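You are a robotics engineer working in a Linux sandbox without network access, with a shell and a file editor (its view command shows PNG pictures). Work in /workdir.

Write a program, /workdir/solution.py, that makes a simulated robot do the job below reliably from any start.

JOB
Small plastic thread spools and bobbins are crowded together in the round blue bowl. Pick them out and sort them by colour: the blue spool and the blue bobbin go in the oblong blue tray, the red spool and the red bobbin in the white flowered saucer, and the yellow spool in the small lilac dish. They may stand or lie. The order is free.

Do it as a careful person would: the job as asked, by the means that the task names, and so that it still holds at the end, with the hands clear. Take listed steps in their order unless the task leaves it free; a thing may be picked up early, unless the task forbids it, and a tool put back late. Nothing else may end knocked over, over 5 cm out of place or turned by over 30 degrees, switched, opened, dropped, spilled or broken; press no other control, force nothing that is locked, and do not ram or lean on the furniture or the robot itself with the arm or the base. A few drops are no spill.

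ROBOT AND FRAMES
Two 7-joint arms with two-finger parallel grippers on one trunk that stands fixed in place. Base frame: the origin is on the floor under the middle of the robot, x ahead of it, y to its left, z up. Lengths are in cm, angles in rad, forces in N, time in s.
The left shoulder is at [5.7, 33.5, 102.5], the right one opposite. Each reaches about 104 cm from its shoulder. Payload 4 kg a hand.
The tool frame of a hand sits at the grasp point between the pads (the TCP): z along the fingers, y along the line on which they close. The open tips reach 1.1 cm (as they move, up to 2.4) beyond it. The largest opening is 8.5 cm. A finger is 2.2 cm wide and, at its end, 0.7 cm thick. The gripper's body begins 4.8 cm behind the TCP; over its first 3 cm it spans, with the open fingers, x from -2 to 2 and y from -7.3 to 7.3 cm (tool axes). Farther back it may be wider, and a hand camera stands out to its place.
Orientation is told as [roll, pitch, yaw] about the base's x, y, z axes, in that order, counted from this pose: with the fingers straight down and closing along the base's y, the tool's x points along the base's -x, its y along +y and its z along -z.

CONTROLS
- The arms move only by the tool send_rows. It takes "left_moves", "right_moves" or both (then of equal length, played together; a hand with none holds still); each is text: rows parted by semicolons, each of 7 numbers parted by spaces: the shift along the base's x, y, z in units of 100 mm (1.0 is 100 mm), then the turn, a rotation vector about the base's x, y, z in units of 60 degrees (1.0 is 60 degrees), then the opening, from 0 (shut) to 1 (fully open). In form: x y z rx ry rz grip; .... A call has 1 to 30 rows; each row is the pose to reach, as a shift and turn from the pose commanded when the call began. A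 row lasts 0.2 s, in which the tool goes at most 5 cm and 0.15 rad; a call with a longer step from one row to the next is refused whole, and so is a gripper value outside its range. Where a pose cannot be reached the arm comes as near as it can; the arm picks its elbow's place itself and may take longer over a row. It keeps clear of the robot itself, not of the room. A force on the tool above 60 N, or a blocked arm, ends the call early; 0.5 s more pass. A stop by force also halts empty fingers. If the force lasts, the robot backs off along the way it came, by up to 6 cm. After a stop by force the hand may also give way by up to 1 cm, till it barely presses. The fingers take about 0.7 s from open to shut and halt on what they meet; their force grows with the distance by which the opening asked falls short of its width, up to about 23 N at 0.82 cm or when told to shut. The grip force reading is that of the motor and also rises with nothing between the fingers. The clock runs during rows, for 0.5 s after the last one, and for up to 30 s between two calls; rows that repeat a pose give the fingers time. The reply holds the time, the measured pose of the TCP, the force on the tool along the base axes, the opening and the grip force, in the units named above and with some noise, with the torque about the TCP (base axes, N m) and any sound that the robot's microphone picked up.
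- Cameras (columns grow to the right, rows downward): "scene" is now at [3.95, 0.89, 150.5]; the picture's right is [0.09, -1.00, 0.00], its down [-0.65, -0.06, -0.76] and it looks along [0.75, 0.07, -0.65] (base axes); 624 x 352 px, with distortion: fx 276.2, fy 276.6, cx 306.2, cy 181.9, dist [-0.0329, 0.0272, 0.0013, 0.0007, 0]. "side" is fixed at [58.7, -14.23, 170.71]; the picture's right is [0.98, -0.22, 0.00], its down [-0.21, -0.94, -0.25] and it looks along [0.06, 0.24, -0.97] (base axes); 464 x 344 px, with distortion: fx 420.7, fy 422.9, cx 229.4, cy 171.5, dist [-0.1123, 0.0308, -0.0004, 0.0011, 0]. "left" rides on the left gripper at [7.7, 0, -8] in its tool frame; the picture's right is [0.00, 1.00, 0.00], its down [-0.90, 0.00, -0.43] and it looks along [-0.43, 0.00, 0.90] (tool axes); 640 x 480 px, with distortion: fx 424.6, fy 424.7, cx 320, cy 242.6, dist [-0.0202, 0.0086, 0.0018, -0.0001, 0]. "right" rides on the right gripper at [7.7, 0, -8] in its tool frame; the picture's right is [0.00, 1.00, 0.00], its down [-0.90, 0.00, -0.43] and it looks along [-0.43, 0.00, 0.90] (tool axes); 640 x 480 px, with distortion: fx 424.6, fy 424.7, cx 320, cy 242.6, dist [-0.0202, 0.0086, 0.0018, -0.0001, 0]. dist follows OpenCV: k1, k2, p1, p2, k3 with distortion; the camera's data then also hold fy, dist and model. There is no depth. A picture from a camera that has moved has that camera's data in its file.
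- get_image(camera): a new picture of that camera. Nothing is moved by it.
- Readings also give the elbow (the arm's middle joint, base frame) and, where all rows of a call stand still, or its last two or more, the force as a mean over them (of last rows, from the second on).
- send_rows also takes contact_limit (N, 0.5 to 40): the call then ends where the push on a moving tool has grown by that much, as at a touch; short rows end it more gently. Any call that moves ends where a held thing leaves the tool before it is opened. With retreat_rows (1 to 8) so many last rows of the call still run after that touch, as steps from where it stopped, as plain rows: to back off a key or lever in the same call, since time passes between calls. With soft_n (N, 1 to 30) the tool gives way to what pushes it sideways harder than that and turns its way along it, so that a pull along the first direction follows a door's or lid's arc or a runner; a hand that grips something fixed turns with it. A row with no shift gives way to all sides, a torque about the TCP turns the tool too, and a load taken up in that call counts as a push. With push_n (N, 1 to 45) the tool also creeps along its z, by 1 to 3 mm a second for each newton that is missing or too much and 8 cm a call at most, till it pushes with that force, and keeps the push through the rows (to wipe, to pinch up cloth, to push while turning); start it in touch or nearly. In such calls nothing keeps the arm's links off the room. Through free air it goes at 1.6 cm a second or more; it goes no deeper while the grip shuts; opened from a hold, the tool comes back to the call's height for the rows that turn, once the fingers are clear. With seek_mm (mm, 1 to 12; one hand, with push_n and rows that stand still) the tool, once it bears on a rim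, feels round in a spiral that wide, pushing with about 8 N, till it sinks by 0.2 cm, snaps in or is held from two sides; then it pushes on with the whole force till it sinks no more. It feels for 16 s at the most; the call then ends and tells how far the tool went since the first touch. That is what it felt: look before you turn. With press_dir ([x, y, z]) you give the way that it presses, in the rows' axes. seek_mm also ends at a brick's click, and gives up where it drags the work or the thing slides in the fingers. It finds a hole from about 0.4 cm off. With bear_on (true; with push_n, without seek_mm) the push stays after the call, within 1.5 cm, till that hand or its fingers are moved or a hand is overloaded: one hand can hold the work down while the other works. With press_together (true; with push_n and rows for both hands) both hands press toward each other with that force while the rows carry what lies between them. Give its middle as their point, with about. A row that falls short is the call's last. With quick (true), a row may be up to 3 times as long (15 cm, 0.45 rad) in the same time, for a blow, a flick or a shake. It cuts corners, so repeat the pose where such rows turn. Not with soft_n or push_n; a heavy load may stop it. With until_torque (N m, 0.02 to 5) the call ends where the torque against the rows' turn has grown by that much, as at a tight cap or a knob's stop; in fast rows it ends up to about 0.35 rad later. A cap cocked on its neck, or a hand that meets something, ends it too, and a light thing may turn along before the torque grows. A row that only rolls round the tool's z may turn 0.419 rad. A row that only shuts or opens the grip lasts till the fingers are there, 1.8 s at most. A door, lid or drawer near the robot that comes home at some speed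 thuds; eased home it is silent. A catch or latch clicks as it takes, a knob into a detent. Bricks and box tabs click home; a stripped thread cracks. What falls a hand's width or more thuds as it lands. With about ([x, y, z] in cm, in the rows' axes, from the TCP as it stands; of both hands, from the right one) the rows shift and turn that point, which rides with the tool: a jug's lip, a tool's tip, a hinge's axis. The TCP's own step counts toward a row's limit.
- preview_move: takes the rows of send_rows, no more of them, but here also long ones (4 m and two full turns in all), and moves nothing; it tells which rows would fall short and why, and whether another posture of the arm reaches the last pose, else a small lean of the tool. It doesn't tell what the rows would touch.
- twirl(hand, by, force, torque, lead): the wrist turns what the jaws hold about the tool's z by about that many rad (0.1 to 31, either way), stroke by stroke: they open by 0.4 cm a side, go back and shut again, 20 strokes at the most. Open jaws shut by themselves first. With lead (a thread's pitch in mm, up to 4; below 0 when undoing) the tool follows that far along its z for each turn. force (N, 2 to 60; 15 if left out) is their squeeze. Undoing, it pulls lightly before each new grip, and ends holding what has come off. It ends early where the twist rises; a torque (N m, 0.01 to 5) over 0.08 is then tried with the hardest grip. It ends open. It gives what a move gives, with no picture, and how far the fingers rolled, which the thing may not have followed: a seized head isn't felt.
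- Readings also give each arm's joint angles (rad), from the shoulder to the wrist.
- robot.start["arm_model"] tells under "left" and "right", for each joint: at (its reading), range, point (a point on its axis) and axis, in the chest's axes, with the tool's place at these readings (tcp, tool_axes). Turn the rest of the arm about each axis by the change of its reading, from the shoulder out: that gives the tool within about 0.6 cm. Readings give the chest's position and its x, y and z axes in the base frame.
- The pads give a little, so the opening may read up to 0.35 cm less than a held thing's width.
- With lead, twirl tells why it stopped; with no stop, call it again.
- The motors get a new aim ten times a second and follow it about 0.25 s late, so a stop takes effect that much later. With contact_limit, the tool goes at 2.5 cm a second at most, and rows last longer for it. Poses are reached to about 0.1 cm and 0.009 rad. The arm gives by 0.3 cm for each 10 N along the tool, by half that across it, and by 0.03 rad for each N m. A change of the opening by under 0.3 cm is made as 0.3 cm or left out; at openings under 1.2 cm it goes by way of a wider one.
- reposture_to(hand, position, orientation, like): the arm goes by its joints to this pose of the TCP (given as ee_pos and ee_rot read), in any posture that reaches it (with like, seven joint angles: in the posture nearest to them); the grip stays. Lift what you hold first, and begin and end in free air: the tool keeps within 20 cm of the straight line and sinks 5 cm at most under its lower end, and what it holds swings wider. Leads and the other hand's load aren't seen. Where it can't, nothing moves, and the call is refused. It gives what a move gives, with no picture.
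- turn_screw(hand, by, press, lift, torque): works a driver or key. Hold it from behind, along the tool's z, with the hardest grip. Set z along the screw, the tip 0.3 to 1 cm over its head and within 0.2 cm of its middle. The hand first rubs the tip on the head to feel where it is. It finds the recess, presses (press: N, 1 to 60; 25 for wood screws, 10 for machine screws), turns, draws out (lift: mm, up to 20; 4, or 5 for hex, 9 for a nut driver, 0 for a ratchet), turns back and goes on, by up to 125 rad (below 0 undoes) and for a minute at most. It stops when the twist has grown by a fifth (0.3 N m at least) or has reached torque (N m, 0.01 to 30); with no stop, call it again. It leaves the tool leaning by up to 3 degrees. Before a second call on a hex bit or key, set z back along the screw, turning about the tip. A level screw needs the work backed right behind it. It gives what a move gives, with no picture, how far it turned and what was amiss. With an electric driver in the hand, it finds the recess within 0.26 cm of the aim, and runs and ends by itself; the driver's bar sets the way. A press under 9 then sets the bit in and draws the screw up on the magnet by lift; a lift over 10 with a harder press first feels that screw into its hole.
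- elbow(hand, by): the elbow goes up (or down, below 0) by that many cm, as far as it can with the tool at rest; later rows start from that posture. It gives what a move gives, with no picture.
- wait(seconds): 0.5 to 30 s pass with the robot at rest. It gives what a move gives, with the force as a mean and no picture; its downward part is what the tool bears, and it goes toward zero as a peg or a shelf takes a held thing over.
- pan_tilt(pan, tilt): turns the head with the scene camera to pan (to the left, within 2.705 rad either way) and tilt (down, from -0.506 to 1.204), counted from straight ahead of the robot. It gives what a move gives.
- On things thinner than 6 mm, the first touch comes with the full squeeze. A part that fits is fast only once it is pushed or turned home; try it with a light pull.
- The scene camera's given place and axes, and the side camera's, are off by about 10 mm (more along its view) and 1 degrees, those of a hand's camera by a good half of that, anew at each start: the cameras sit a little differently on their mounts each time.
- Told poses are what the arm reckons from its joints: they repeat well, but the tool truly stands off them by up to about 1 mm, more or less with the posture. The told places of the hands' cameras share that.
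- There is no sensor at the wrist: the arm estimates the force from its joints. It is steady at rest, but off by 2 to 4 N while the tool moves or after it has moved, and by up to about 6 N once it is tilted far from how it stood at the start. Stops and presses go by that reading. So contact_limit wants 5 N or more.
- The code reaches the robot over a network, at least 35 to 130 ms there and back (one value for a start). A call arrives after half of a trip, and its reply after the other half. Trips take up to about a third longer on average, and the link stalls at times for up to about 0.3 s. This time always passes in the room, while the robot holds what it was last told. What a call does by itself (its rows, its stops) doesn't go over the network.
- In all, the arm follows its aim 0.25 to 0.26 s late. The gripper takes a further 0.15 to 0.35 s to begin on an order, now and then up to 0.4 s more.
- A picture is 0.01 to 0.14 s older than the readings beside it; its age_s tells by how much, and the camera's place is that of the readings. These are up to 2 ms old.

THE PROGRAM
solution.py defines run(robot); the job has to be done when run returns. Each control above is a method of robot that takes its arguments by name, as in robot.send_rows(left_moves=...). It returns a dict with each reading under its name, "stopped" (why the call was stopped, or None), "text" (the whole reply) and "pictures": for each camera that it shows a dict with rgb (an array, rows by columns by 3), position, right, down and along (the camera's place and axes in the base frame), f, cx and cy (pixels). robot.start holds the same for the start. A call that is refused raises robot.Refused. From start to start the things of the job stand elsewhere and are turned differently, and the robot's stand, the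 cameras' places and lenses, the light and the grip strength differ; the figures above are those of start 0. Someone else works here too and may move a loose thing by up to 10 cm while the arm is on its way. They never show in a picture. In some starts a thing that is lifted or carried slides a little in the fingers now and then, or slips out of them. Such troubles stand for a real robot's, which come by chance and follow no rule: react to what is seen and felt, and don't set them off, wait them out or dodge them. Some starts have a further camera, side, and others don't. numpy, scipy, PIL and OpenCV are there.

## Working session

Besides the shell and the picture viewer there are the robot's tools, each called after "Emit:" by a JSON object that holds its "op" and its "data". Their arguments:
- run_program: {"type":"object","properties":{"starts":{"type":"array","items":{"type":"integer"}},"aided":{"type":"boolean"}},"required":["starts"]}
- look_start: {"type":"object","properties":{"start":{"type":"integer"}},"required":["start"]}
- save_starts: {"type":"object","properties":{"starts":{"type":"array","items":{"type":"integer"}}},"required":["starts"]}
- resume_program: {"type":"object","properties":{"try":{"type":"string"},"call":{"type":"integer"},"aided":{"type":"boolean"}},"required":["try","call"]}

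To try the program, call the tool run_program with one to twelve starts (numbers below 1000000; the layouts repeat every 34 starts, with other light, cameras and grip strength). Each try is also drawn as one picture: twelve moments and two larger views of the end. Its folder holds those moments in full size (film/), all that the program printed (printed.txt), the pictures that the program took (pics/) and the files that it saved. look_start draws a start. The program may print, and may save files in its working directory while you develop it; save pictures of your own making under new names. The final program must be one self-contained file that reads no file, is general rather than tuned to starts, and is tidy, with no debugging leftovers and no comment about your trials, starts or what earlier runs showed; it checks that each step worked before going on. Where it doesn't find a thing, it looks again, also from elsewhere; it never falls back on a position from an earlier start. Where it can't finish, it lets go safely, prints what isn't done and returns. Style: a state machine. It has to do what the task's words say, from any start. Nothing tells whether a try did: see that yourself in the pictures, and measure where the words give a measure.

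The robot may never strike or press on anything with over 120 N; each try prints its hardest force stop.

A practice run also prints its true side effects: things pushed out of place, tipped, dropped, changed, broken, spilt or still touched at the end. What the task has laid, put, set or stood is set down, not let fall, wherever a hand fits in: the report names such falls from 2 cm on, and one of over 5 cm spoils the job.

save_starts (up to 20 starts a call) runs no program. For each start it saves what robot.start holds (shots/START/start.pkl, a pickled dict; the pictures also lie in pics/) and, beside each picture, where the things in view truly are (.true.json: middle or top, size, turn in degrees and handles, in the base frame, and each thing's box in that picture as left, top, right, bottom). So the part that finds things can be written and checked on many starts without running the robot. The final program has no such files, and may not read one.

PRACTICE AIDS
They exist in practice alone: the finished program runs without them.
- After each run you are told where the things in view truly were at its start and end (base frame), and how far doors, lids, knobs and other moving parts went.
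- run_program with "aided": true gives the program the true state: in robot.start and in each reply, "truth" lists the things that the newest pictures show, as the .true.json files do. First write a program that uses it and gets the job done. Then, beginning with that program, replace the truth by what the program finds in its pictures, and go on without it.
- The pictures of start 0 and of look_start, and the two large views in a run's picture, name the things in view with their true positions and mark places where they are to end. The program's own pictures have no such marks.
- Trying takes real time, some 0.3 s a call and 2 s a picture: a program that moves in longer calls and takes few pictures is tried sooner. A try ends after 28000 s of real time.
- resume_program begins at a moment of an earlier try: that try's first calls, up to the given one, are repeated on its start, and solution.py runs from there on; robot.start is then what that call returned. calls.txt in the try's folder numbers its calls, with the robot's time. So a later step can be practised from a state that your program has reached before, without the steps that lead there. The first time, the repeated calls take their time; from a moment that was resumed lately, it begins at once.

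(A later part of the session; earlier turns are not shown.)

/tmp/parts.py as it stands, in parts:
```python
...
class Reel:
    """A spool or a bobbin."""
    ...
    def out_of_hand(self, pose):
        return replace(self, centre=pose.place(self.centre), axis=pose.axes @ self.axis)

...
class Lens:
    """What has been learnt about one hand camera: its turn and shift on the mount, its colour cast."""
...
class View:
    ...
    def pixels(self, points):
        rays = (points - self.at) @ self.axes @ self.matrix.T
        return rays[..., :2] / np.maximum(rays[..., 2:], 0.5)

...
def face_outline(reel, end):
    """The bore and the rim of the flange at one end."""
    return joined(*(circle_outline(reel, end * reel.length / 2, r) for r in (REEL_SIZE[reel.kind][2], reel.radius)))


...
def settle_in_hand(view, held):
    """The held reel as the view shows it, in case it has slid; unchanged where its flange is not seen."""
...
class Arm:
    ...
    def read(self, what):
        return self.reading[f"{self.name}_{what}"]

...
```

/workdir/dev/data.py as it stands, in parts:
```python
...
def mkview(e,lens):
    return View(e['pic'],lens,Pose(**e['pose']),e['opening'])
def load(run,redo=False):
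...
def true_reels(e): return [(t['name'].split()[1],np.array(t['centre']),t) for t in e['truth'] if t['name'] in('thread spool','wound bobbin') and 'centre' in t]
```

```bash
cd /workdir; grep -v -E '^      (W|V|cpu)|pic ' runs/008_start3/trace.txt | cut -c1-190 | sed 's/np.float64//g' | head -150
```

```text
survey None None
    7.2 repo left pos [48.0, 41.99, 103.0] open 8.52 F [-1.0, 1.4, 0.7] q [-0.4, 0.2, -0.2, 1.7, -0.0, 1.1, 0.2]  
    14.3 repo right pos [48.0, -41.99, 102.99] open 8.52 F [0.2, -1.2, -0.5] q [-0.1, 0.2, 0.2, 1.7, -0.1, 1.1, 0.3]  
    16.6 send left pos [62.0, 23.99, 104.01] open 8.52 F [-1.2, -0.9, -1.9] q [-0.1, 0.3, -0.3, 1.7, 0.1, 0.6, 0.1]  
    18.9 send left pos [62.02, 5.98, 103.96] open 8.52 F [-1.3, 0.5, -1.1] q [0.4, 0.4, -0.2, 1.5, 0.3, 0.7, -0.5]  
    25.0 send left pos [68.27, 8.22, 90.7] open 8.52 F [-3.2, 2.1, 0.5] q [-0.2, 1.2, -1.1, 0.9, 0.2, 1.3, 1.4]  
    28.3 send left pos [68.14, -0.59, 92.71] open 8.52 F [-1.9, 1.0, -1.3] q [0.4, 1.0, -0.4, 0.7, 0.3, 1.3, -0.1]  
    31.5 send left pos [60.76, -5.52, 90.74] open 8.52 F [0.9, 0.2, -0.6] q [1.0, 1.0, 0.3, 0.9, 0.5, 1.3, -1.8]  
    35.2 send left pos [47.97, 42.01, 102.99] open 8.52 F [-0.8, -0.4, 0.0] q [-0.5, 0.2, -0.3, 1.7, 0.0, 1.1, 0.2]  
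    37.6 send right pos [62.0, -23.98, 103.98] open 8.52 F [0.3, -1.8, 0.1] q [0.1, 0.3, 0.0, 1.7, -0.1, 0.6, 0.2]  
    39.9 send right pos [61.97, -6.01, 103.99] open 8.52 F [-0.1, -2.4, 0.4] q [0.6, 0.4, 0.2, 1.5, 0.1, 0.7, -0.3]  
    43.6 send right pos [68.26, -8.23, 90.69] open 8.52 F [0.3, -0.3, 0.7] q [-0.2, 1.1, -0.8, 0.9, -0.0, 1.2, 1.5]  
    46.9 send right pos [68.07, 0.57, 92.7] open 8.52 F [0.5, -2.9, 0.7] q [0.5, 0.9, -0.1, 0.7, 0.1, 1.3, -0.0]  
    50.1 send right pos [60.72, 5.51, 90.75] open 8.52 F [0.9, -0.5, -0.6] q [1.2, 1.1, 0.6, 0.9, 0.2, 1.2, -1.6]  
choose None right
approach ('spool', 'blue', 'tray') right
    66.2 send right pos [66.33, -4.55, 87.55] open 8.52 F [0.6, -1.2, 0.8] q [0.3, 0.7, -0.2, 1.4, 0.3, 0.5, -0.2]  
hover ('spool', 'blue', 'tray') right
    70.6 send right pos [69.54, -2.89, 84.51] open 4.24 F [-0.7, -2.1, 0.9] q [0.2, 1.0, -0.5, 1.0, 0.3, 1.0, 0.5]  
      G [69.56 -2.92 80.63] b60 l15 r-0 o4.2 c0.89
descend ('spool', 'blue', 'tray') right
    73.7 send right pos [69.56, -2.89, 80.61] open 4.24 F [-0.3, -1.7, 0.2] q [0.2, 1.1, -0.5, 1.0, 0.3, 0.9, 0.5]  
grasp ('spool', 'blue', 'tray') right
    75.5 send right pos [69.55, -2.89, 80.59] open 2.6 F [-0.4, -1.7, 0.3] q [0.2, 1.1, -0.5, 1.0, 0.3, 0.9, 0.5]  
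      H [-0.78  0.    2.35] [-0.26 -0.    0.97] {'green': 3, 'blue': 3346}
lift ('spool', 'blue', 'tray') right
    77.0 send right pos [69.53, -2.94, 84.73] open 2.6 F [0.2, -1.6, -0.7] q [0.2, 1.0, -0.5, 1.0, 0.3, 1.0, 0.5]  
      H [-0.78  0.    2.35] [-0.26 -0.    0.97] {'green': 3, 'blue': 4291}
carry ('spool', 'blue', 'tray') right
    80.8 send right pos [77.28, -14.61, 84.79] open 2.6 F [0.2, -1.5, -0.3] q [0.2, 1.0, -0.2, 0.9, 0.2, 1.0, -0.1]  
      R [ 77.3  -14.56  80.43] b15 l15 o3.9 c1.50
      H [-0.78  0.    2.35] [-0.26 -0.    0.97] {'green': 3, 'blue': 5380}
set_down ('spool', 'blue', 'tray') right
    83.1 send right pos [77.29, -14.59, 81.42] open 2.6 F [-0.2, -1.7, 0.9] q [0.2, 1.1, -0.2, 0.9, 0.2, 0.9, -0.1]  
    85.4 send right pos [77.34, -14.58, 80.6] open 2.6 F [0.5, -1.5, 0.1] q [0.2, 1.1, -0.2, 0.9, 0.2, 0.9, -0.1] stopped in row 9 (right hand): the force on the tool changed by as much as w
    87.0 send right pos [77.34, -14.58, 80.61] open 3.88 F [0.7, -1.3, -0.4] q [0.2, 1.1, -0.2, 0.9, 0.2, 0.9, -0.1]  
    88.1 send right pos [77.32, -14.6, 84.49] open 3.88 F [0.2, -1.5, -0.6] q [0.2, 1.0, -0.2, 0.9, 0.2, 1.0, -0.1]  
verify ('spool', 'blue', 'tray') right
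    89.5 send right pos [73.66, -15.58, 87.54] open 8.52 F [0.0, -1.2, 0.1] q [0.1, 0.8, -0.2, 1.3, 0.2, 0.6, -0.2]  
choose ('spool', 'blue', 'tray') right
    93.6 send right pos [47.91, -42.0, 103.04] open 8.52 F [-0.1, -1.7, -1.6] q [-0.4, 0.2, -0.2, 1.7, -0.0, 1.1, 0.2]  
    95.5 repo right pos [48.0, -41.97, 102.94] open 8.52 F [1.5, -1.5, 0.0] q [-0.1, 0.2, 0.2, 1.7, -0.1, 1.1, 0.3]  
approach ('spool', 'red', 'saucer') left
    99.0 send left pos [66.27, 3.98, 87.47] open 8.52 F [-1.5, 0.2, 1.2] q [0.3, 0.8, -0.3, 1.4, 0.4, 0.5, -0.3]  
hover ('spool', 'red', 'saucer') left
    103.6 send left pos [69.37, 2.71, 84.53] open 4.2 F [-1.2, 0.3, 0.5] q [0.2, 1.1, -0.6, 0.8, 0.4, 1.2, 0.6]  
      G [69.41  2.6  80.65] b-70 l10 r0 o4.2 c0.84
descend ('spool', 'red', 'saucer') left
    106.2 send left pos [69.4, 2.66, 80.59] open 4.2 F [-1.5, 1.0, 0.7] q [0.2, 1.2, -0.6, 0.8, 0.5, 1.1, 0.6]  
grasp ('spool', 'red', 'saucer') left
    108.0 send left pos [69.39, 2.66, 80.63] open 2.52 F [-1.1, 1.1, 0.3] q [0.2, 1.2, -0.6, 0.8, 0.5, 1.1, 0.6]  
      H [-0.3   0.    2.47] [-0.17 -0.    0.98] {'red': 5321}
lift ('spool', 'red', 'saucer') left
    109.5 send left pos [69.38, 2.64, 84.79] open 2.52 F [-0.8, 1.4, 0.3] q [0.2, 1.1, -0.6, 0.8, 0.4, 1.2, 0.6]  
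      H [0.73 0.   1.69] [-0.11  0.    0.99] {'red': 8129, 'green': 54}
carry ('spool', 'red', 'saucer') left
    113.2 send left pos [75.04, 18.52, 85.85] open 2.52 F [-1.6, 0.8, -0.2] q [0.1, 1.1, -0.4, 0.7, 0.4, 1.3, -0.1]  
      R [75.07 18.47 79.97] b-12 l7 o3.9 c1.35
      H [0.5  0.   1.99] [-0.11  0.    0.99] {'red': 11066, 'green': 54}
set_down ('spool', 'red', 'saucer') left
    116.1 send left pos [75.06, 18.52, 80.96] open 2.52 F [-1.4, 0.3, 0.3] q [0.1, 1.1, -0.4, 0.8, 0.4, 1.2, -0.2]  
    117.5 send left pos [75.06, 18.54, 80.96] open 2.52 F [-1.6, 0.1, 0.5] q [0.1, 1.1, -0.4, 0.8, 0.4, 1.2, -0.2] stopped in row 4 (left hand): the force on the tool changed by as much as w
    119.1 send left pos [75.06, 18.54, 80.96] open 3.88 F [-1.5, 0.0, 0.5] q [0.1, 1.1, -0.4, 0.8, 0.4, 1.2, -0.2]  
    120.2 send left pos [75.0, 18.48, 84.5] open 3.92 F [-1.3, 0.9, -0.3] q [0.1, 1.1, -0.4, 0.8, 0.4, 1.2, -0.1]  
verify ('spool', 'red', 'saucer') left
    121.9 send left pos [72.22, 19.13, 87.56] open 8.52 F [-1.5, 0.2, -1.9] q [-0.0, 0.8, -0.4, 1.4, 0.5, 0.6, -0.4]  
choose ('spool', 'red', 'saucer') left
inspect ('spool', 'red', 'saucer') left
    124.8 send left pos [70.89, 9.31, 88.01] open 8.48 F [-1.8, 2.4, -0.5] q [0.2, 1.2, -0.6, 0.5, 0.6, 1.5, 0.5]  
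choose ('spool', 'red', 'saucer') left
    128.4 send left pos [47.94, 41.93, 103.01] open 8.52 F [-1.3, 1.4, -0.6] q [-0.7, 0.2, -0.6, 1.7, 0.1, 1.1, 0.1]  
    130.5 repo left pos [48.01, 42.04, 103.03] open 8.52 F [-0.6, 0.9, 0.4] q [-0.3, 0.2, -0.1, 1.7, -0.0, 1.1, 0.2]  
approach ('spool', 'yellow', 'dish') right
    134.3 send right pos [68.6, -1.82, 87.48] open 8.52 F [-1.0, -1.2, -0.2] q [0.5, 0.8, 0.0, 1.3, -0.0, 0.6, 0.0]  
hover ('spool', 'yellow', 'dish') right
    136.5 send right pos [71.44, -0.29, 84.54] open 4.2 F [-0.1, 0.5, 0.4] q [0.7, 0.9, 0.3, 1.1, -0.0, 0.7, -0.5]  
      G [71.4  -0.27 79.98] b-0 l25 r0 o4.2 c0.99
descend ('spool', 'yellow', 'dish') right
    139.2 send right pos [71.43, -0.3, 79.94] open 4.2 F [0.4, -0.8, 1.2] q [0.7, 1.0, 0.3, 1.2, -0.0, 0.6, -0.5]  
grasp ('spool', 'yellow', 'dish') right
    140.8 send right pos [71.43, -0.31, 80.01] open 2.68 F [0.9, -1.4, 0.2] q [0.7, 1.0, 0.3, 1.2, -0.0, 0.6, -0.5]  
      H [-0.46 -0.    1.79] [-0.42 -0.    0.91] {'yellow': 4073, 'green': 548}
lift ('spool', 'yellow', 'dish') right
    142.3 send right pos [71.43, -0.31, 84.08] open 2.68 F [-1.0, -1.2, -0.5] q [0.7, 1.0, 0.3, 1.1, -0.0, 0.7, -0.5]  
      H [-0.71  0.    2.21] [-0.41  0.    0.91] {'yellow': 5786, 'green': 548}
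carry ('spool', 'yellow', 'dish') right
    145.0 send right pos [81.46, -2.6, 84.51] open 2.68 F [0.4, -0.8, -0.3] q [0.4, 1.1, 0.0, 0.7, -0.1, 0.9, 0.0]  
      R [81.46 -2.58 80.47] b22 l24 o3.9 c1.32
      H [-0.35  0.    1.68] [-0.41  0.    0.91] {'yellow': 5786, 'green': 548}
carry ('spool', 'yellow', 'dish') right
    146.7 send right pos [81.39, -2.61, 83.94] open 2.68 F [0.7, -1.1, -0.8] q [0.4, 1.1, 0.0, 0.7, -0.1, 0.9, 0.0]  
      R [81.36 -2.62 79.85] b22 l24 o3.4 c0.97
      H [-0.3   0.    1.67] [-0.41  0.    0.91] {'yellow': 5786, 'green': 548}
set_down ('spool', 'yellow', 'dish') right
    148.9 send right pos [81.37, -2.63, 80.86] open 2.68 F [0.1, -2.1, 0.8] q [0.4, 1.2, 0.0, 0.7, -0.1, 0.8, 0.0]  
    151.4 send right pos [81.43, -2.61, 80.03] open 2.68 F [0.9, -1.8, 1.5] q [0.4, 1.2, 0.0, 0.7, -0.1, 0.8, 0.0] stopped in row 10 (right hand): the force on the tool changed by as much as
    153.0 send right pos [81.42, -2.62, 80.0] open 3.36 F [1.0, -1.8, 0.4] q [0.4, 1.2, 0.0, 0.7, -0.1, 0.8, 0.0]  
    154.1 send right pos [81.38, -2.64, 84.47] open 3.36 F [0.6, -1.5, -1.2] q [0.4, 1.1, 0.0, 0.7, -0.1, 0.9, 0.0]  
verify ('spool', 'yellow', 'dish') right
    155.5 send right pos [78.44, -3.86, 87.44] open 8.52 F [1.2, -2.1, 0.6] q [0.4, 1.0, 0.0, 0.9, -0.1, 0.8, 0.0]  
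choose ('spool', 'yellow', 'dish') right
    160.1 send right pos [47.92, -42.04, 102.96] open 8.52 F [-0.9, 0.1, 0.6] q [-0.1, 0.2, 0.2, 1.7, -0.1, 1.1, 0.3]  
approach ('bobbin', 'red', 'saucer') left
    163.6 send left pos [63.35, 2.96, 87.47] open 8.48 F [-2.5, -0.6, -1.4] q [0.4, 0.7, -0.2, 1.5, 0.3, 0.5, -0.2]  
hover ('bobbin', 'red', 'saucer') left
    166.6 send left pos [66.7, 1.52, 84.53] open 2.92 F [-0.8, 1.7, 0.2] q [0.4, 1.1, -0.3, 0.7, 0.3, 1.4, 0.3]  
      G [66.76  1.46 78.05] b-50 l0 r0 o2.9 c0.36
descend ('bobbin', 'red', 'saucer') left
    170.0 send left pos [66.75, 1.45, 78.02] open 2.92 F [-1.7, 1.8, 1.0] q [0.4, 1.2, -0.3, 0.7, 0.3, 1.3, 0.3]  
grasp ('bobbin', 'red', 'saucer') left
    171.6 send left pos [66.75, 1.45, 78.0] open 2.0 F [-1.7, 1.9, 0.7] q [0.4, 1.2, -0.3, 0.7, 0.3, 1.3, 0.3]  
      H [-0.    0.    2.03] [-0. -0.  1.] {'red': 469}
lift ('bobbin', 'red', 'saucer') left
    173.1 send left pos [66.75, 1.46, 82.19] open 2.0 F [-0.4, 2.5, 0.0] q [0.4, 1.1, -0.3, 0.7, 0.3, 1.3, 0.3]  
      H [-0.02  0.    1.94] [-0.02  0.    1.  ] {'red': 1204}
carry ('bobbin', 'red', 'saucer') left
    178.2 send left pos [77.44, 22.13, 84.52] open 2.0 F [-1.6, 1.2, -0.8] q [0.2, 1.2, 0.1, 0.5, 0.1, 1.4, -1.1]  
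      R [77.48 22.16 78.27] b51 l9 o3.2 c0.74
      H [-0.01  0.    2.09] [-0.09  0.    1.  ] {'red': 1863}
set_down ('bobbin', 'red', 'saucer') left
    181.3 send left pos [77.46, 22.16, 79.25] open 2.0 F [-0.5, 1.0, 1.8] q [0.2, 1.2, 0.1, 0.6, 0.1, 1.3, -1.1]  
    183.6 send left pos [77.49, 22.15, 78.39] open 2.0 F [0.5, 1.3, 1.9] q [0.2, 1.2, 0.1, 0.6, 0.1, 1.3, -1.1] stopped in row 9 (left hand): the force on the tool changed by as much as was 
    185.1 send left pos [77.48, 22.15, 78.36] open 3.2 F [0.8, 1.2, 0.8] q [0.2, 1.2, 0.1, 0.6, 0.1, 1.2, -1.1]  
    186.7 send left pos [77.46, 22.19, 84.48] open 3.2 F [0.5, 0.7, -0.3] q [0.2, 1.2, 0.1, 0.5, 0.1, 1.4, -1.1]  
verify ('bobbin', 'red', 'saucer') left
    189.5 send left pos [74.1, 22.92, 87.52] open 8.52 F [-0.2, 1.0, -1.1] q [0.0, 0.8, -0.2, 1.4, 0.3, 0.6, -0.2]  
choose ('bobbin', 'red', 'saucer') left
inspect ('bobbin', 'red', 'saucer') left
    191.9 send left pos [73.71, 7.99, 87.38] open 8.52 F [-1.8, 1.8, 1.1] q [0.3, 1.1, -0.2, 0.5, 0.2, 1.4, -0.2]  
choose ('bobbin', 'red', 'saucer') left
    195.8 send left pos [47.96, 41.96, 102.98] open 8.52 F [0.2, 1.7, -0.6] q [-0.4, 0.2, -0.2, 1.7, 0.0, 1.1, 0.2]  
approach ('bobbin', 'blue', 'tray') right
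    199.3 send right pos [63.35, -3.48, 87.45] open 8.52 F [-0.2, -1.7, 0.3] q [0.5, 0.7, -0.0, 1.6, 0.0, 0.5, -0.0]  
hover ('bobbin', 'blue', 'tray') right
    201.4 send right pos [66.4, -1.93, 84.41] open 2.88 F [0.5, -1.2, 0.2] q [0.5, 1.0, -0.0, 0.9, 0.0, 1.2, 0.0]  
      G [66.52 -1.94 78.13] b30 l5 r-0 o2.9 c0.58
descend ('bobbin', 'blue', 'tray') right
    204.8 send right pos [66.41, -1.99, 78.03] open 2.88 F [0.4, -0.3, -0.3] q [0.5, 1.1, -0.0, 1.0, 0.0, 1.0, 0.0]  
grasp ('bobbin', 'blue', 'tray') right
    206.6 send right pos [66.42, -1.99, 78.04] open 1.96 F [0.5, -0.3, -0.1] q [0.5, 1.1, -0.0, 1.0, 0.0, 1.0, 0.0]  
      H [-0.07 -0.    2.12] [-0.09  0.    1.  ] {'blue': 121}
lift ('bobbin', 'blue', 'tray') right
    208.1 send right pos [66.43, -1.98, 82.23] open 1.96 F [0.5, 0.0, -0.5] q [0.5, 1.0, -0.0, 0.9, 0.0, 1.1, 0.0]  
      H [-0.02  0.    2.06] [-0.1   0.    0.99] {'blue': 672}
carry ('bobbin', 'blue', 'tray') right
    212.3 send right pos [79.17, -19.43, 84.2] open 1.96 F [1.3, -2.0, 0.5] q [0.0, 1.2, -0.2, 0.6, 0.0, 1.3, 0.8]  
      R [ 79.26 -19.36  77.95] b56 l14 o3.2 c0.30
      H [-0.02  0.    2.06] [-0.1   0.    0.99] {'blue': 1017}
set_down ('bobbin', 'blue', 'tray') right
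    215.5 send right pos [79.12, -19.37, 78.9] open 1.96 F [-0.1, -1.2, 1.5] q [0.0, 1.2, -0.2, 0.6, 0.0, 1.1, 0.9]  
```

View /workdir/runs/008_start3/film.png

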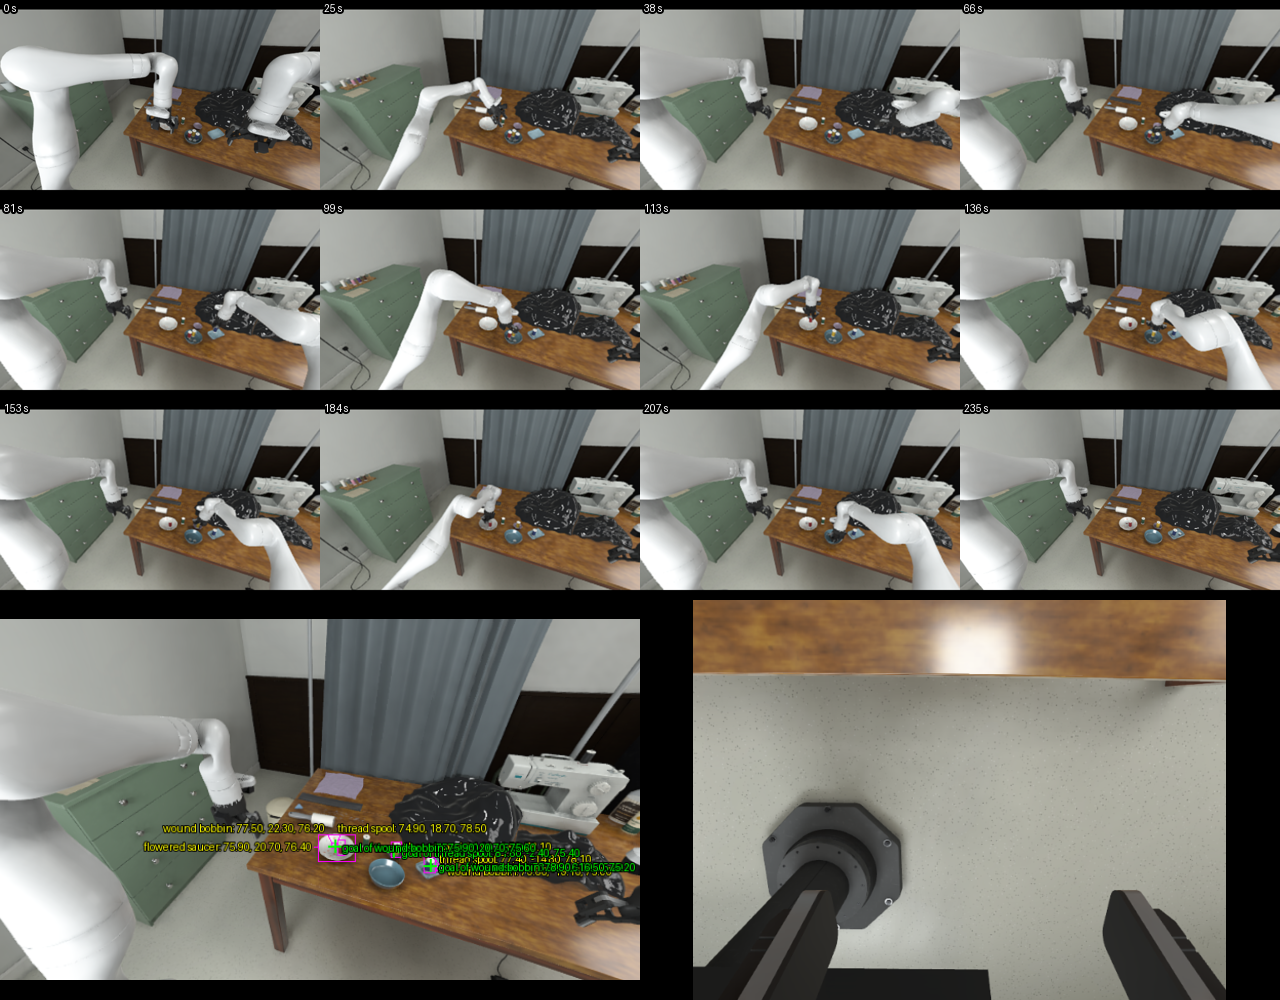

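```bash
cd /workdir; ls runs/008_start3 runs/008_start3/film; cat runs/008_start3/printed.txt | head -5 | cut -c1-300; cat >> dev/data.py <<'E'
def load3(run):
    L=pickle.load(open(run+'/log.pkl','rb')); C,z=pickle.load(open(run+'/cal.pkl','rb'))
    return L,{h:Lens(**c) for h,c in C.items()},z
E
cat > /tmp/th.py <<'E'
exec(open('/workdir/dev/data.py').read())
ims=[]
for run in sys.argv[1:]:
    L,lens,z=load3(run); print(run,z)
    last=None
    for i,e in enumerate(L):
        if not e['held']: last=None; continue
        v=mkview(e,lens[e['hand']]); k,c,a=e['held']
        if last is None: last=Reel(k,c,a)
        T=[((c-v.tool.at)@v.tool.axes,t) for kk,c,t in true_reels(e) if kk==k]
        tc,t=min(T,key=lambda x:np.linalg.norm(x[0]-last.centre))
        s=settle_in_hand(v,last)
        print(i,k,'plan',last.centre,'true',tc,'fit',s.centre,'same' if s is last else round(math.degrees(math.asin(s.axis[0])-math.asin(last.axis[0]))),'tilt',t['tilt'])
        im=v.raw.copy()
        for r,col in((last,(0,255,0)),(s,(255,0,0))):
            for p in v.pixels(face_outline(r.out_of_hand(v.tool),-1)[0]): cv2.circle(im,tuple(map(int,p)),1,col,-1)
        ims.append((im[230:,200:440]*(.6+.4*v.free[230:,200:440,None])).astype(np.uint8))
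ims=ims[:24]
while len(ims)%8: ims.append(ims[0]*0)
cv2.imwrite('/tmp/v/m.png',np.vstack([np.hstack(ims[i:i+8]) for i in range(0,len(ims),8)])[...,::-1])
E
python3 /tmp/th.py runs/008_start3 runs/008_start13
```

```text
runs/008_start3:
cal.pkl
calls.txt
film
film.png
log.pkl
pics
printed.txt
solution.py
trace.txt

runs/008_start3/film:
00_0s.png
01_25s.png
02_38s.png
03_66s.png
04_81s.png
05_99s.png
06_113s.png
07_136s.png
08_153s.png
09_184s.png
10_207s.png
11_235s.png
All five are sorted.
runs/008_start3 75.01516224339059
12 spool plan [-0.78  0.    2.35] true [-0.68 -0.    2.33] fit [-0.78  0.    2.35] same tilt 0
13 spool plan [-0.78  0.    2.35] true [-0.71 -0.04  2.39] fit [-0.78  0.    2.35] same tilt 0
17 spool plan [-0.3   0.    2.47] true [-0.29  0.02  2.48] fit [0.73 0.   1.69] 3 tilt 0
18 spool plan [-0.3   0.    2.47] true [-0.32  0.02  2.43] fit [0.48 0.   1.97] 3 tilt 4
23 spool plan [-0.46 -0.    1.79] true [-0.55 -0.11  1.82] fit [-0.71  0.    2.21] 1 tilt 0
24 spool plan [-0.46 -0.    1.79] true [-0.47 -0.1   1.77] fit [-0.47  0.    1.79] 0 tilt 1
25 spool plan [-0.46 -0.    1.79] true [-0.54 -0.03  1.78] fit [-0.36  0.    1.67] 0 tilt 1
29 bobbin plan [-0.    0.    2.03] true [-0.14 -0.05  1.99] fit [-0.02  0.    1.94] -1 tilt 0
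30 bobbin plan [-0.    0.    2.03] true [-0.08  0.02  2.03] fit [-0.01  0.    2.09] -6 tilt 9
35 bobbin plan [-0.07 -0.    2.12] true [ 0.06 -0.06  2.04] fit [-0.02  0.    2.06] -1 tilt 0
36 bobbin plan [-0.07 -0.    2.12] true [-0.01 -0.04  2.06] fit [-0.07 -0.    2.12] same tilt 9
runs/008_start13 74.95345851117243
16 spool plan [-0.78  0.    2.35] true [-0.63  0.02  2.39] fit [-0.76  0.    2.36] -1 tilt 0
17 spool plan [-0.78  0.    2.35] true [-0.58  0.05  2.34] fit [-0.77  0.    2.39] 0 tilt 1
21 spool plan [-0.78 -0.    2.35] true [-0.71 -0.02  2.3 ] fit [-0.74  0.    2.36] -1 tilt 0
22 spool plan [-0.78 -0.    2.35] true [-0.82  0.02  2.28] fit [-0.78  0.    2.35] 0 tilt 1
26 spool plan [-0.55  0.    1.75] true [-0.55 -0.05  1.69] fit [-0.52  0.    1.65] 0 tilt 0
27 spool plan [-0.55  0.    1.75] true [-0.59  0.03  1.73] fit [-0.59  0.    1.66] 0 tilt 0
31 bobbin plan [0.28 0.   2.15] true [ 0.2  -0.02  2.19] fit [0.78 0.   1.6 ] 0 tilt 0
32 bobbin plan [0.28 0.   2.15] true [ 0.29 -0.    2.22] fit [0.32 0.   2.17] -1 tilt 0
37 bobbin plan [-0.07 -0.    2.12] true [ 0.07 -0.07  2.03] fit [-0.02  0.    2.08] -1 tilt 0
38 bobbin plan [-0.07 -0.    2.12] true [ 0.   -0.01  1.98] fit [-0.07  0.    2.11] 0 tilt 1
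```

View /tmp/v/m.png

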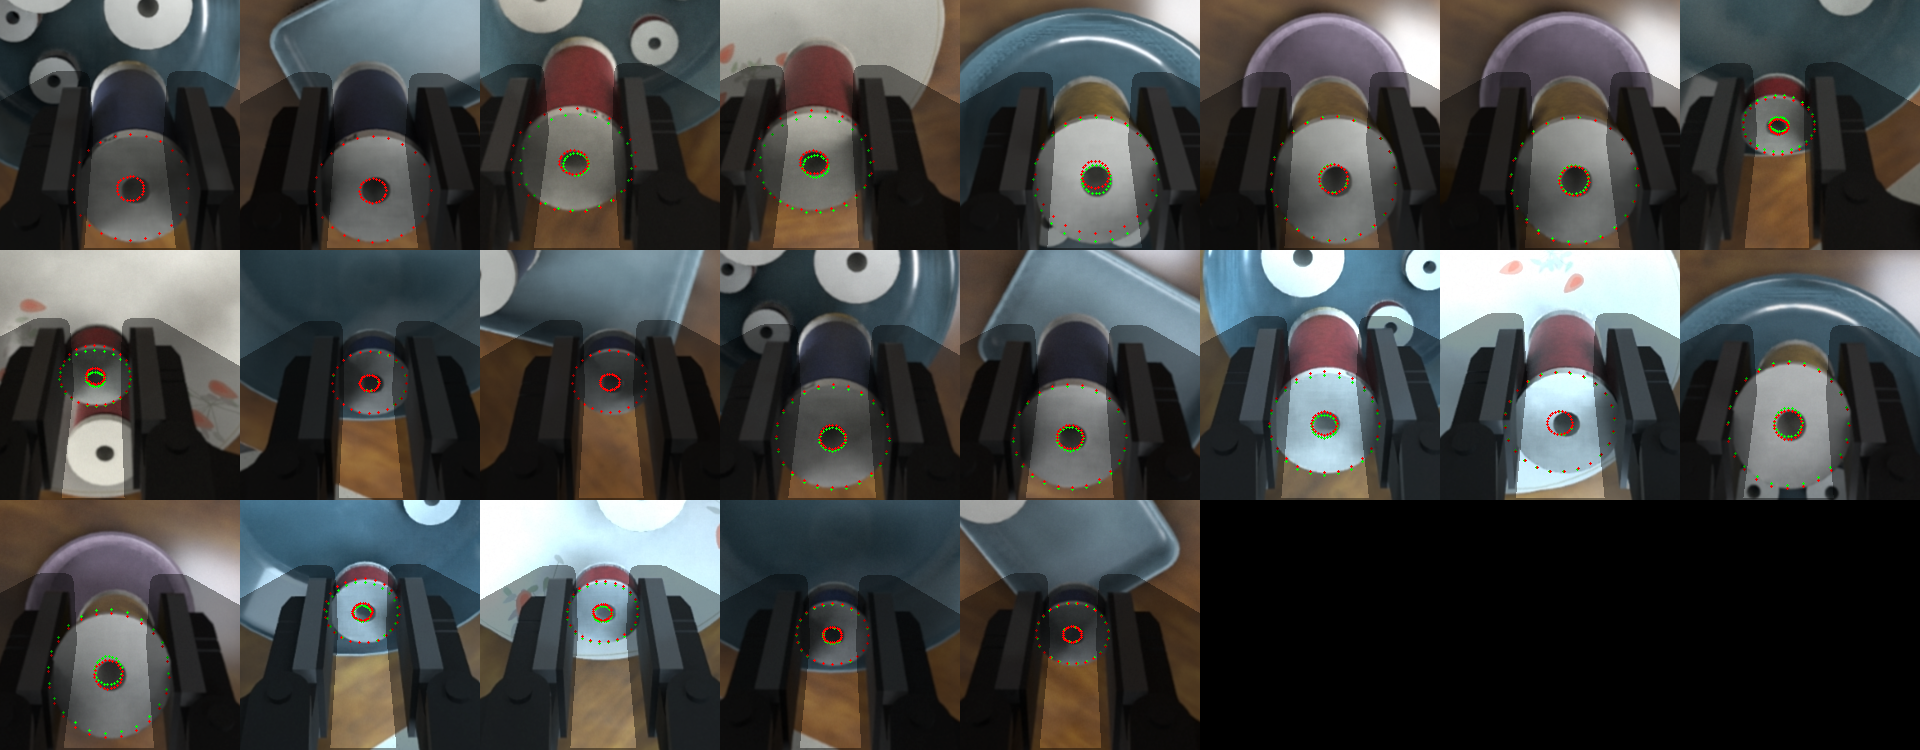

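```bash
cd /workdir/dev; wc -l *.py; cat build.sh; cat core.py
```

```text
    85 aided.py
    29 base.py
    63 cal0.py
   258 core.py
   426 core_old.py
    30 data.py
    49 devlog.py
    35 e1.py
    35 e2.py
    24 e3.py
   447 job.py
   183 plan.py
   194 see1.py
   153 see1_old.py
   295 see2.py
  2306 total
#!/bin/bash
cd /workdir/dev; cat core.py see1.py see2.py plan.py job.py "$@" > ../solution.py; python3 -m py_compile ../solution.py && rm -rf ../__pycache__; wc -l ../solution.py
import itertools
import math
from collections import Counter
from dataclasses import dataclass, field, replace
from functools import cached_property, lru_cache

import cv2
import numpy as np
from scipy.ndimage import distance_transform_edt
from scipy.optimize import least_squares
from scipy.spatial.transform import Rotation

# Lengths are in cm, angles in degrees, places in the base frame.
UP = np.array([0.0, 0.0, 1.0])
HANDS = {"left": 1, "right": -1}
JOBS = [("spool", "blue", "tray"), ("spool", "red", "saucer"), ("spool", "yellow", "dish"),
        ("bobbin", "red", "saucer"), ("bobbin", "blue", "tray")]

MOST_PICKS = 7  # for each reel
MOST_STATES = 500

FULL_OPENING = 8.5
UPPER_ARM, FOREARM, WRIST_TO_TCP = 42.1, 31.4, 31.0
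WRIST_REACH = 71.8
SAFE_HEIGHT = 9.5  # of the TCP over the table, clear of standing spools
CAMERA_AT = np.array([7.7, 0.0, -8.0])
CAMERA_PITCH = 25.5

WOOD_COLOUR = np.array([124.0, 86.0, 50.0])
# radius, length, radius of the bore, radius of the thread, thickness of a flange
REEL_SIZE = {"spool": (1.35, 5.5, 0.31, 1.25, 0.25), "bobbin": (1.0, 1.2, 0.26, 0.9, 0.12)}
# A vessel is a wall swept round a core: a point for the round ones, a rectangle for the tray.
# The wall is given as (distance from the core, height over the table), from the floor outward.
VESSEL_CORE = {"bowl": (0, 0), "saucer": (0, 0), "dish": (0, 0), "tray": (4.5, 2.5)}
VESSEL_WALL = {
    "bowl": [(4.9, 0.4), (5.1, 0.6), (5.45, 1.6), (5.65, 2.4), (6.0, 3.3), (6.4, 3.3)],
    "saucer": [(4.0, 0.6), (5.5, 1.3), (7.2, 2.8), (7.5, 2.8)],
    "dish": [(2.4, 0.4), (2.7, 0.6), (3.0, 2.1), (3.5, 2.1)],
    "tray": [(0.5, 0.2), (0.7, 1.6), (1.0, 1.6)],
}
VESSEL_FOOT = {"bowl": 4.6, "saucer": 4.2, "dish": 2.5, "tray": 0.85}
# log(red/green), its leeway, log(blue/green), darkest and brightest green
VESSEL_TINT = {"bowl": (-0.28, 0.22, 0.08, 15, 140), "saucer": (0.0, 0.08, -0.03, 110, 400),
               "dish": (0.13, 0.09, 0.08, 45, 240), "tray": (-0.18, 0.12, 0.04, 90, 400)}
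# hue, its leeway, least saturation
THREAD_HUES = {"red": (355, 18, 0.33), "yellow": (48, 11, 0.45), "green": (118, 40, 0.12),
               "blue": (235, 24, 0.18)}


# ------------------------------------------------------------------ geometry

def unit(v):
    return v / np.linalg.norm(v)


def heading(degrees):
    return np.array([math.cos(math.radians(degrees)), math.sin(math.radians(degrees)), 0.0])


def bearing_of(v):
    return math.degrees(math.atan2(v[1], v[0]))


def wrap(degrees):
    return (degrees + 180.0) % 360.0 - 180.0


def across(axis):
    """Two unit vectors square to an axis and to each other; the first one is level."""
    u = unit(np.cross(UP, axis)) if abs(axis[2]) < 0.9999 else np.array([1.0, 0.0, 0.0])
    return u, np.cross(axis, u)


@dataclass(frozen=True, eq=False)
class Pose:
    """A tool pose. The camera's side faces `bearing`, and the fingers lean that way by `lean`."""
    at: np.ndarray
    bearing: float
    lean: float
    roll: float = 0.0

    @cached_property
    def axes(self):
        turn = Rotation.from_euler("ZXY", [self.bearing, self.roll, -self.lean], degrees=True)
        return turn.as_matrix() * [1, -1, -1]

    def shifted(self, by):
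        return Pose(self.at + by, self.bearing, self.lean, self.roll)

    def at_height(self, z):
        return self.shifted((z - self.at[2]) * UP)

    def toward(self, other, t):
        return Pose(self.at + t * (other.at - self.at),
                    self.bearing + t * (other.bearing - self.bearing),
                    self.lean + t * (other.lean - self.lean),
                    self.roll + t * (other.roll - self.roll))

    def place(self, points):
        return self.at + points @ self.axes.T


def tip_reach(opening):
    """How far the fingertips stand beyond the TCP; they swing on a 5.75 cm link."""
    return math.sqrt(5.75 ** 2 - (opening / 2 - 0.55) ** 2) - 3.3


@lru_cache(maxsize=64)
def gripper_points(opening):
    """Points on the outline of both fingers and of the camera, in the tool frame."""
    sections = [(0, 0.7, 1.1), (0.5, 0.7, 1.1), (1.0, 1.25, 1.1), (1.7, 1.4, 1.1), (2.4, 1.6, 1.1),
                (3.1, 1.9, 1.2), (3.8, 2.3, 1.4), (4.6, 3.2, 1.8), (5.4, 4.2, 2.0), (6.5, 4.6, 2.0)]
    points = [(x * wide, side * (opening / 2 + y * thick), tip_reach(opening) - back)
              for back, thick, wide in sections for side in (-1, 1)
              for x in (-1, 0, 1) for y in (0, 0.5, 1)]
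    points += [CAMERA_AT + (x, y, 1.5) for x in (-2.5, 2.5) for y in (-2.5, 2.5)]
    return np.array(points)


@dataclass(eq=False)
class Reel:
    """A spool or a bobbin."""
    kind: str
    centre: np.ndarray
    axis: np.ndarray
    votes: Counter = field(default_factory=Counter)
    inspections: int = 0

    @property
    def colour(self):
        """The colour of the thread, if enough of it has been seen."""
        (colour, most), (_, second) = (self.votes.most_common() + [(None, 0)] * 2)[:2]
        return colour if most > 40 and most > 3 * second else None

    @property
    def radius(self):
        return REEL_SIZE[self.kind][0]

    @property
    def length(self):
        return REEL_SIZE[self.kind][1]

    @property
    def upright(self):
        return abs(self.axis[2]) > 0.8

    @property
    def half_height(self):
        rise = min(1.0, abs(self.axis[2]))
        return self.length / 2 * rise + self.radius * math.sqrt(1 - rise ** 2)

    def in_hand(self, pose):
        """The reel in the frame of a tool at this pose, its axis pointing along the fingers."""
        axis = self.axis @ pose.axes
        return replace(self, centre=(self.centre - pose.at) @ pose.axes, axis=axis if axis[2] > 0 else -axis)

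    def out_of_hand(self, pose):
        return replace(self, centre=pose.place(self.centre), axis=pose.axes @ self.axis)

    def ring(self, along, radius, count=24):
        u, v = across(self.axis)
        angles = np.linspace(0, 2 * np.pi, count, endpoint=False)[:, None]
        return self.centre + along * self.axis + radius * (np.cos(angles) * u + np.sin(angles) * v)

    def points(self):
        levels = np.linspace(-0.5, 0.5, 5 if self.kind == "spool" else 2) * self.length
        return np.vstack([self.ring(level, self.radius, 12) for level in levels])

    def distance(self, points):
        offset = points - self.centre
        along = offset @ self.axis
        out = np.sqrt(np.maximum((offset ** 2).sum(-1) - along ** 2, 0)) - self.radius
        past = np.abs(along) - self.length / 2
        return np.hypot(np.maximum(out, 0), np.maximum(past, 0)) + np.minimum(np.maximum(out, past), 0)


def wall_field(wall, cell=0.05, size=260):
    """Signed distance to a wall's cross-section, by distance from the core and by height."""
    out, height = np.mgrid[:size, :size] * cell
    radii, heights = zip(*wall)
    solid = (out >= radii[0]) & (out <= radii[-1]) & (height <= np.interp(out, radii, heights))
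    return (distance_transform_edt(~solid) - distance_transform_edt(solid)) * cell, cell


WALL_FIELD = {name: wall_field(wall) for name, wall in VESSEL_WALL.items()}


@dataclass(eq=False)
class Vessel:
    """The bowl, the saucer, the dish or the tray; `foot` is its middle on the table."""
    name: str
    foot: np.ndarray
    yaw: float = 0.0

    @property
    def wall(self):
        return VESSEL_WALL[self.name]

    @property
    def floor(self):
        return self.foot[2] + self.wall[0][1]

    def from_core(self, points):
        offset = points - self.foot
        length, width = VESSEL_CORE[self.name]
        return np.hypot(np.maximum(np.abs(offset @ heading(self.yaw)) - length, 0),
                        np.maximum(np.abs(offset @ heading(self.yaw + 90)) - width, 0))

    def holds(self, point):
        return self.from_core(point) < self.wall[-2][0]

    def distance(self, points):
        table, cell = WALL_FIELD[self.name]
        index = np.stack([self.from_core(points), points[..., 2] - self.foot[2]]) / cell
        return table[tuple(np.clip(np.rint(index).astype(int), 0, len(table) - 1))]

    def spots(self):
        """Places on the flat floor where a reel may be put."""
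        if self.name == "dish":
            local = [(0.0, 0.0)]
        elif self.name == "tray":
            local = [(a, b) for a in (-3.2, -2.4, -1.2, 0, 1.2, 2.4, 3.2) for b in (-1.2, 0, 1.2)]
        else:
            local = [(0.0, 0.0)] + [r * heading(a)[:2] for r in (1.2, 2.3) for a in range(0, 360, 45)]
        return [np.r_[(self.foot + a * heading(self.yaw) + b * heading(self.yaw + 90))[:2], self.floor]
                for a, b in local]


@dataclass
class World:
    """What the robot believes to be on the table."""
    table: float = None
    vessels: dict = field(default_factory=dict)
    reels: list = field(default_factory=list)

    def vessel_under(self, point):
        return next((v for v in self.vessels.values() if v.holds(point)), None)

    def ground(self, point):
        vessel = self.vessel_under(point)
        return vessel.floor if vessel else self.table

    def clearance(self, points, skip=None, wall_grace=0.0):
        """The least distance from points (the last but one axis) to any reel or, with some grace, any wall."""
        low, high = (bound(points.reshape(-1, 3), axis=0) for bound in (np.min, np.max))
        gap = np.full(points.shape[:-2], 2.0)
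        for vessel in self.vessels.values():
            if np.linalg.norm((np.clip(vessel.foot, low, high) - vessel.foot)[:2]) < 9.5:
                gap = np.minimum(gap, vessel.distance(points).min(-1) + wall_grace)
        for reel in self.reels:
            if reel is not skip and np.linalg.norm(np.clip(reel.centre, low, high) - reel.centre) < 5.0:
                gap = np.minimum(gap, reel.distance(points).min(-1))
        return gap

    def in_sight(self, points, eye, skip=None):
        """Which points are hidden from the eye by no wall and no reel."""
        rays = points[:, None] + np.arange(0.3, 9, 0.3)[:, None] * unit(eye - points.mean(0))
        return self.clearance(rays, skip) > 0.05
```

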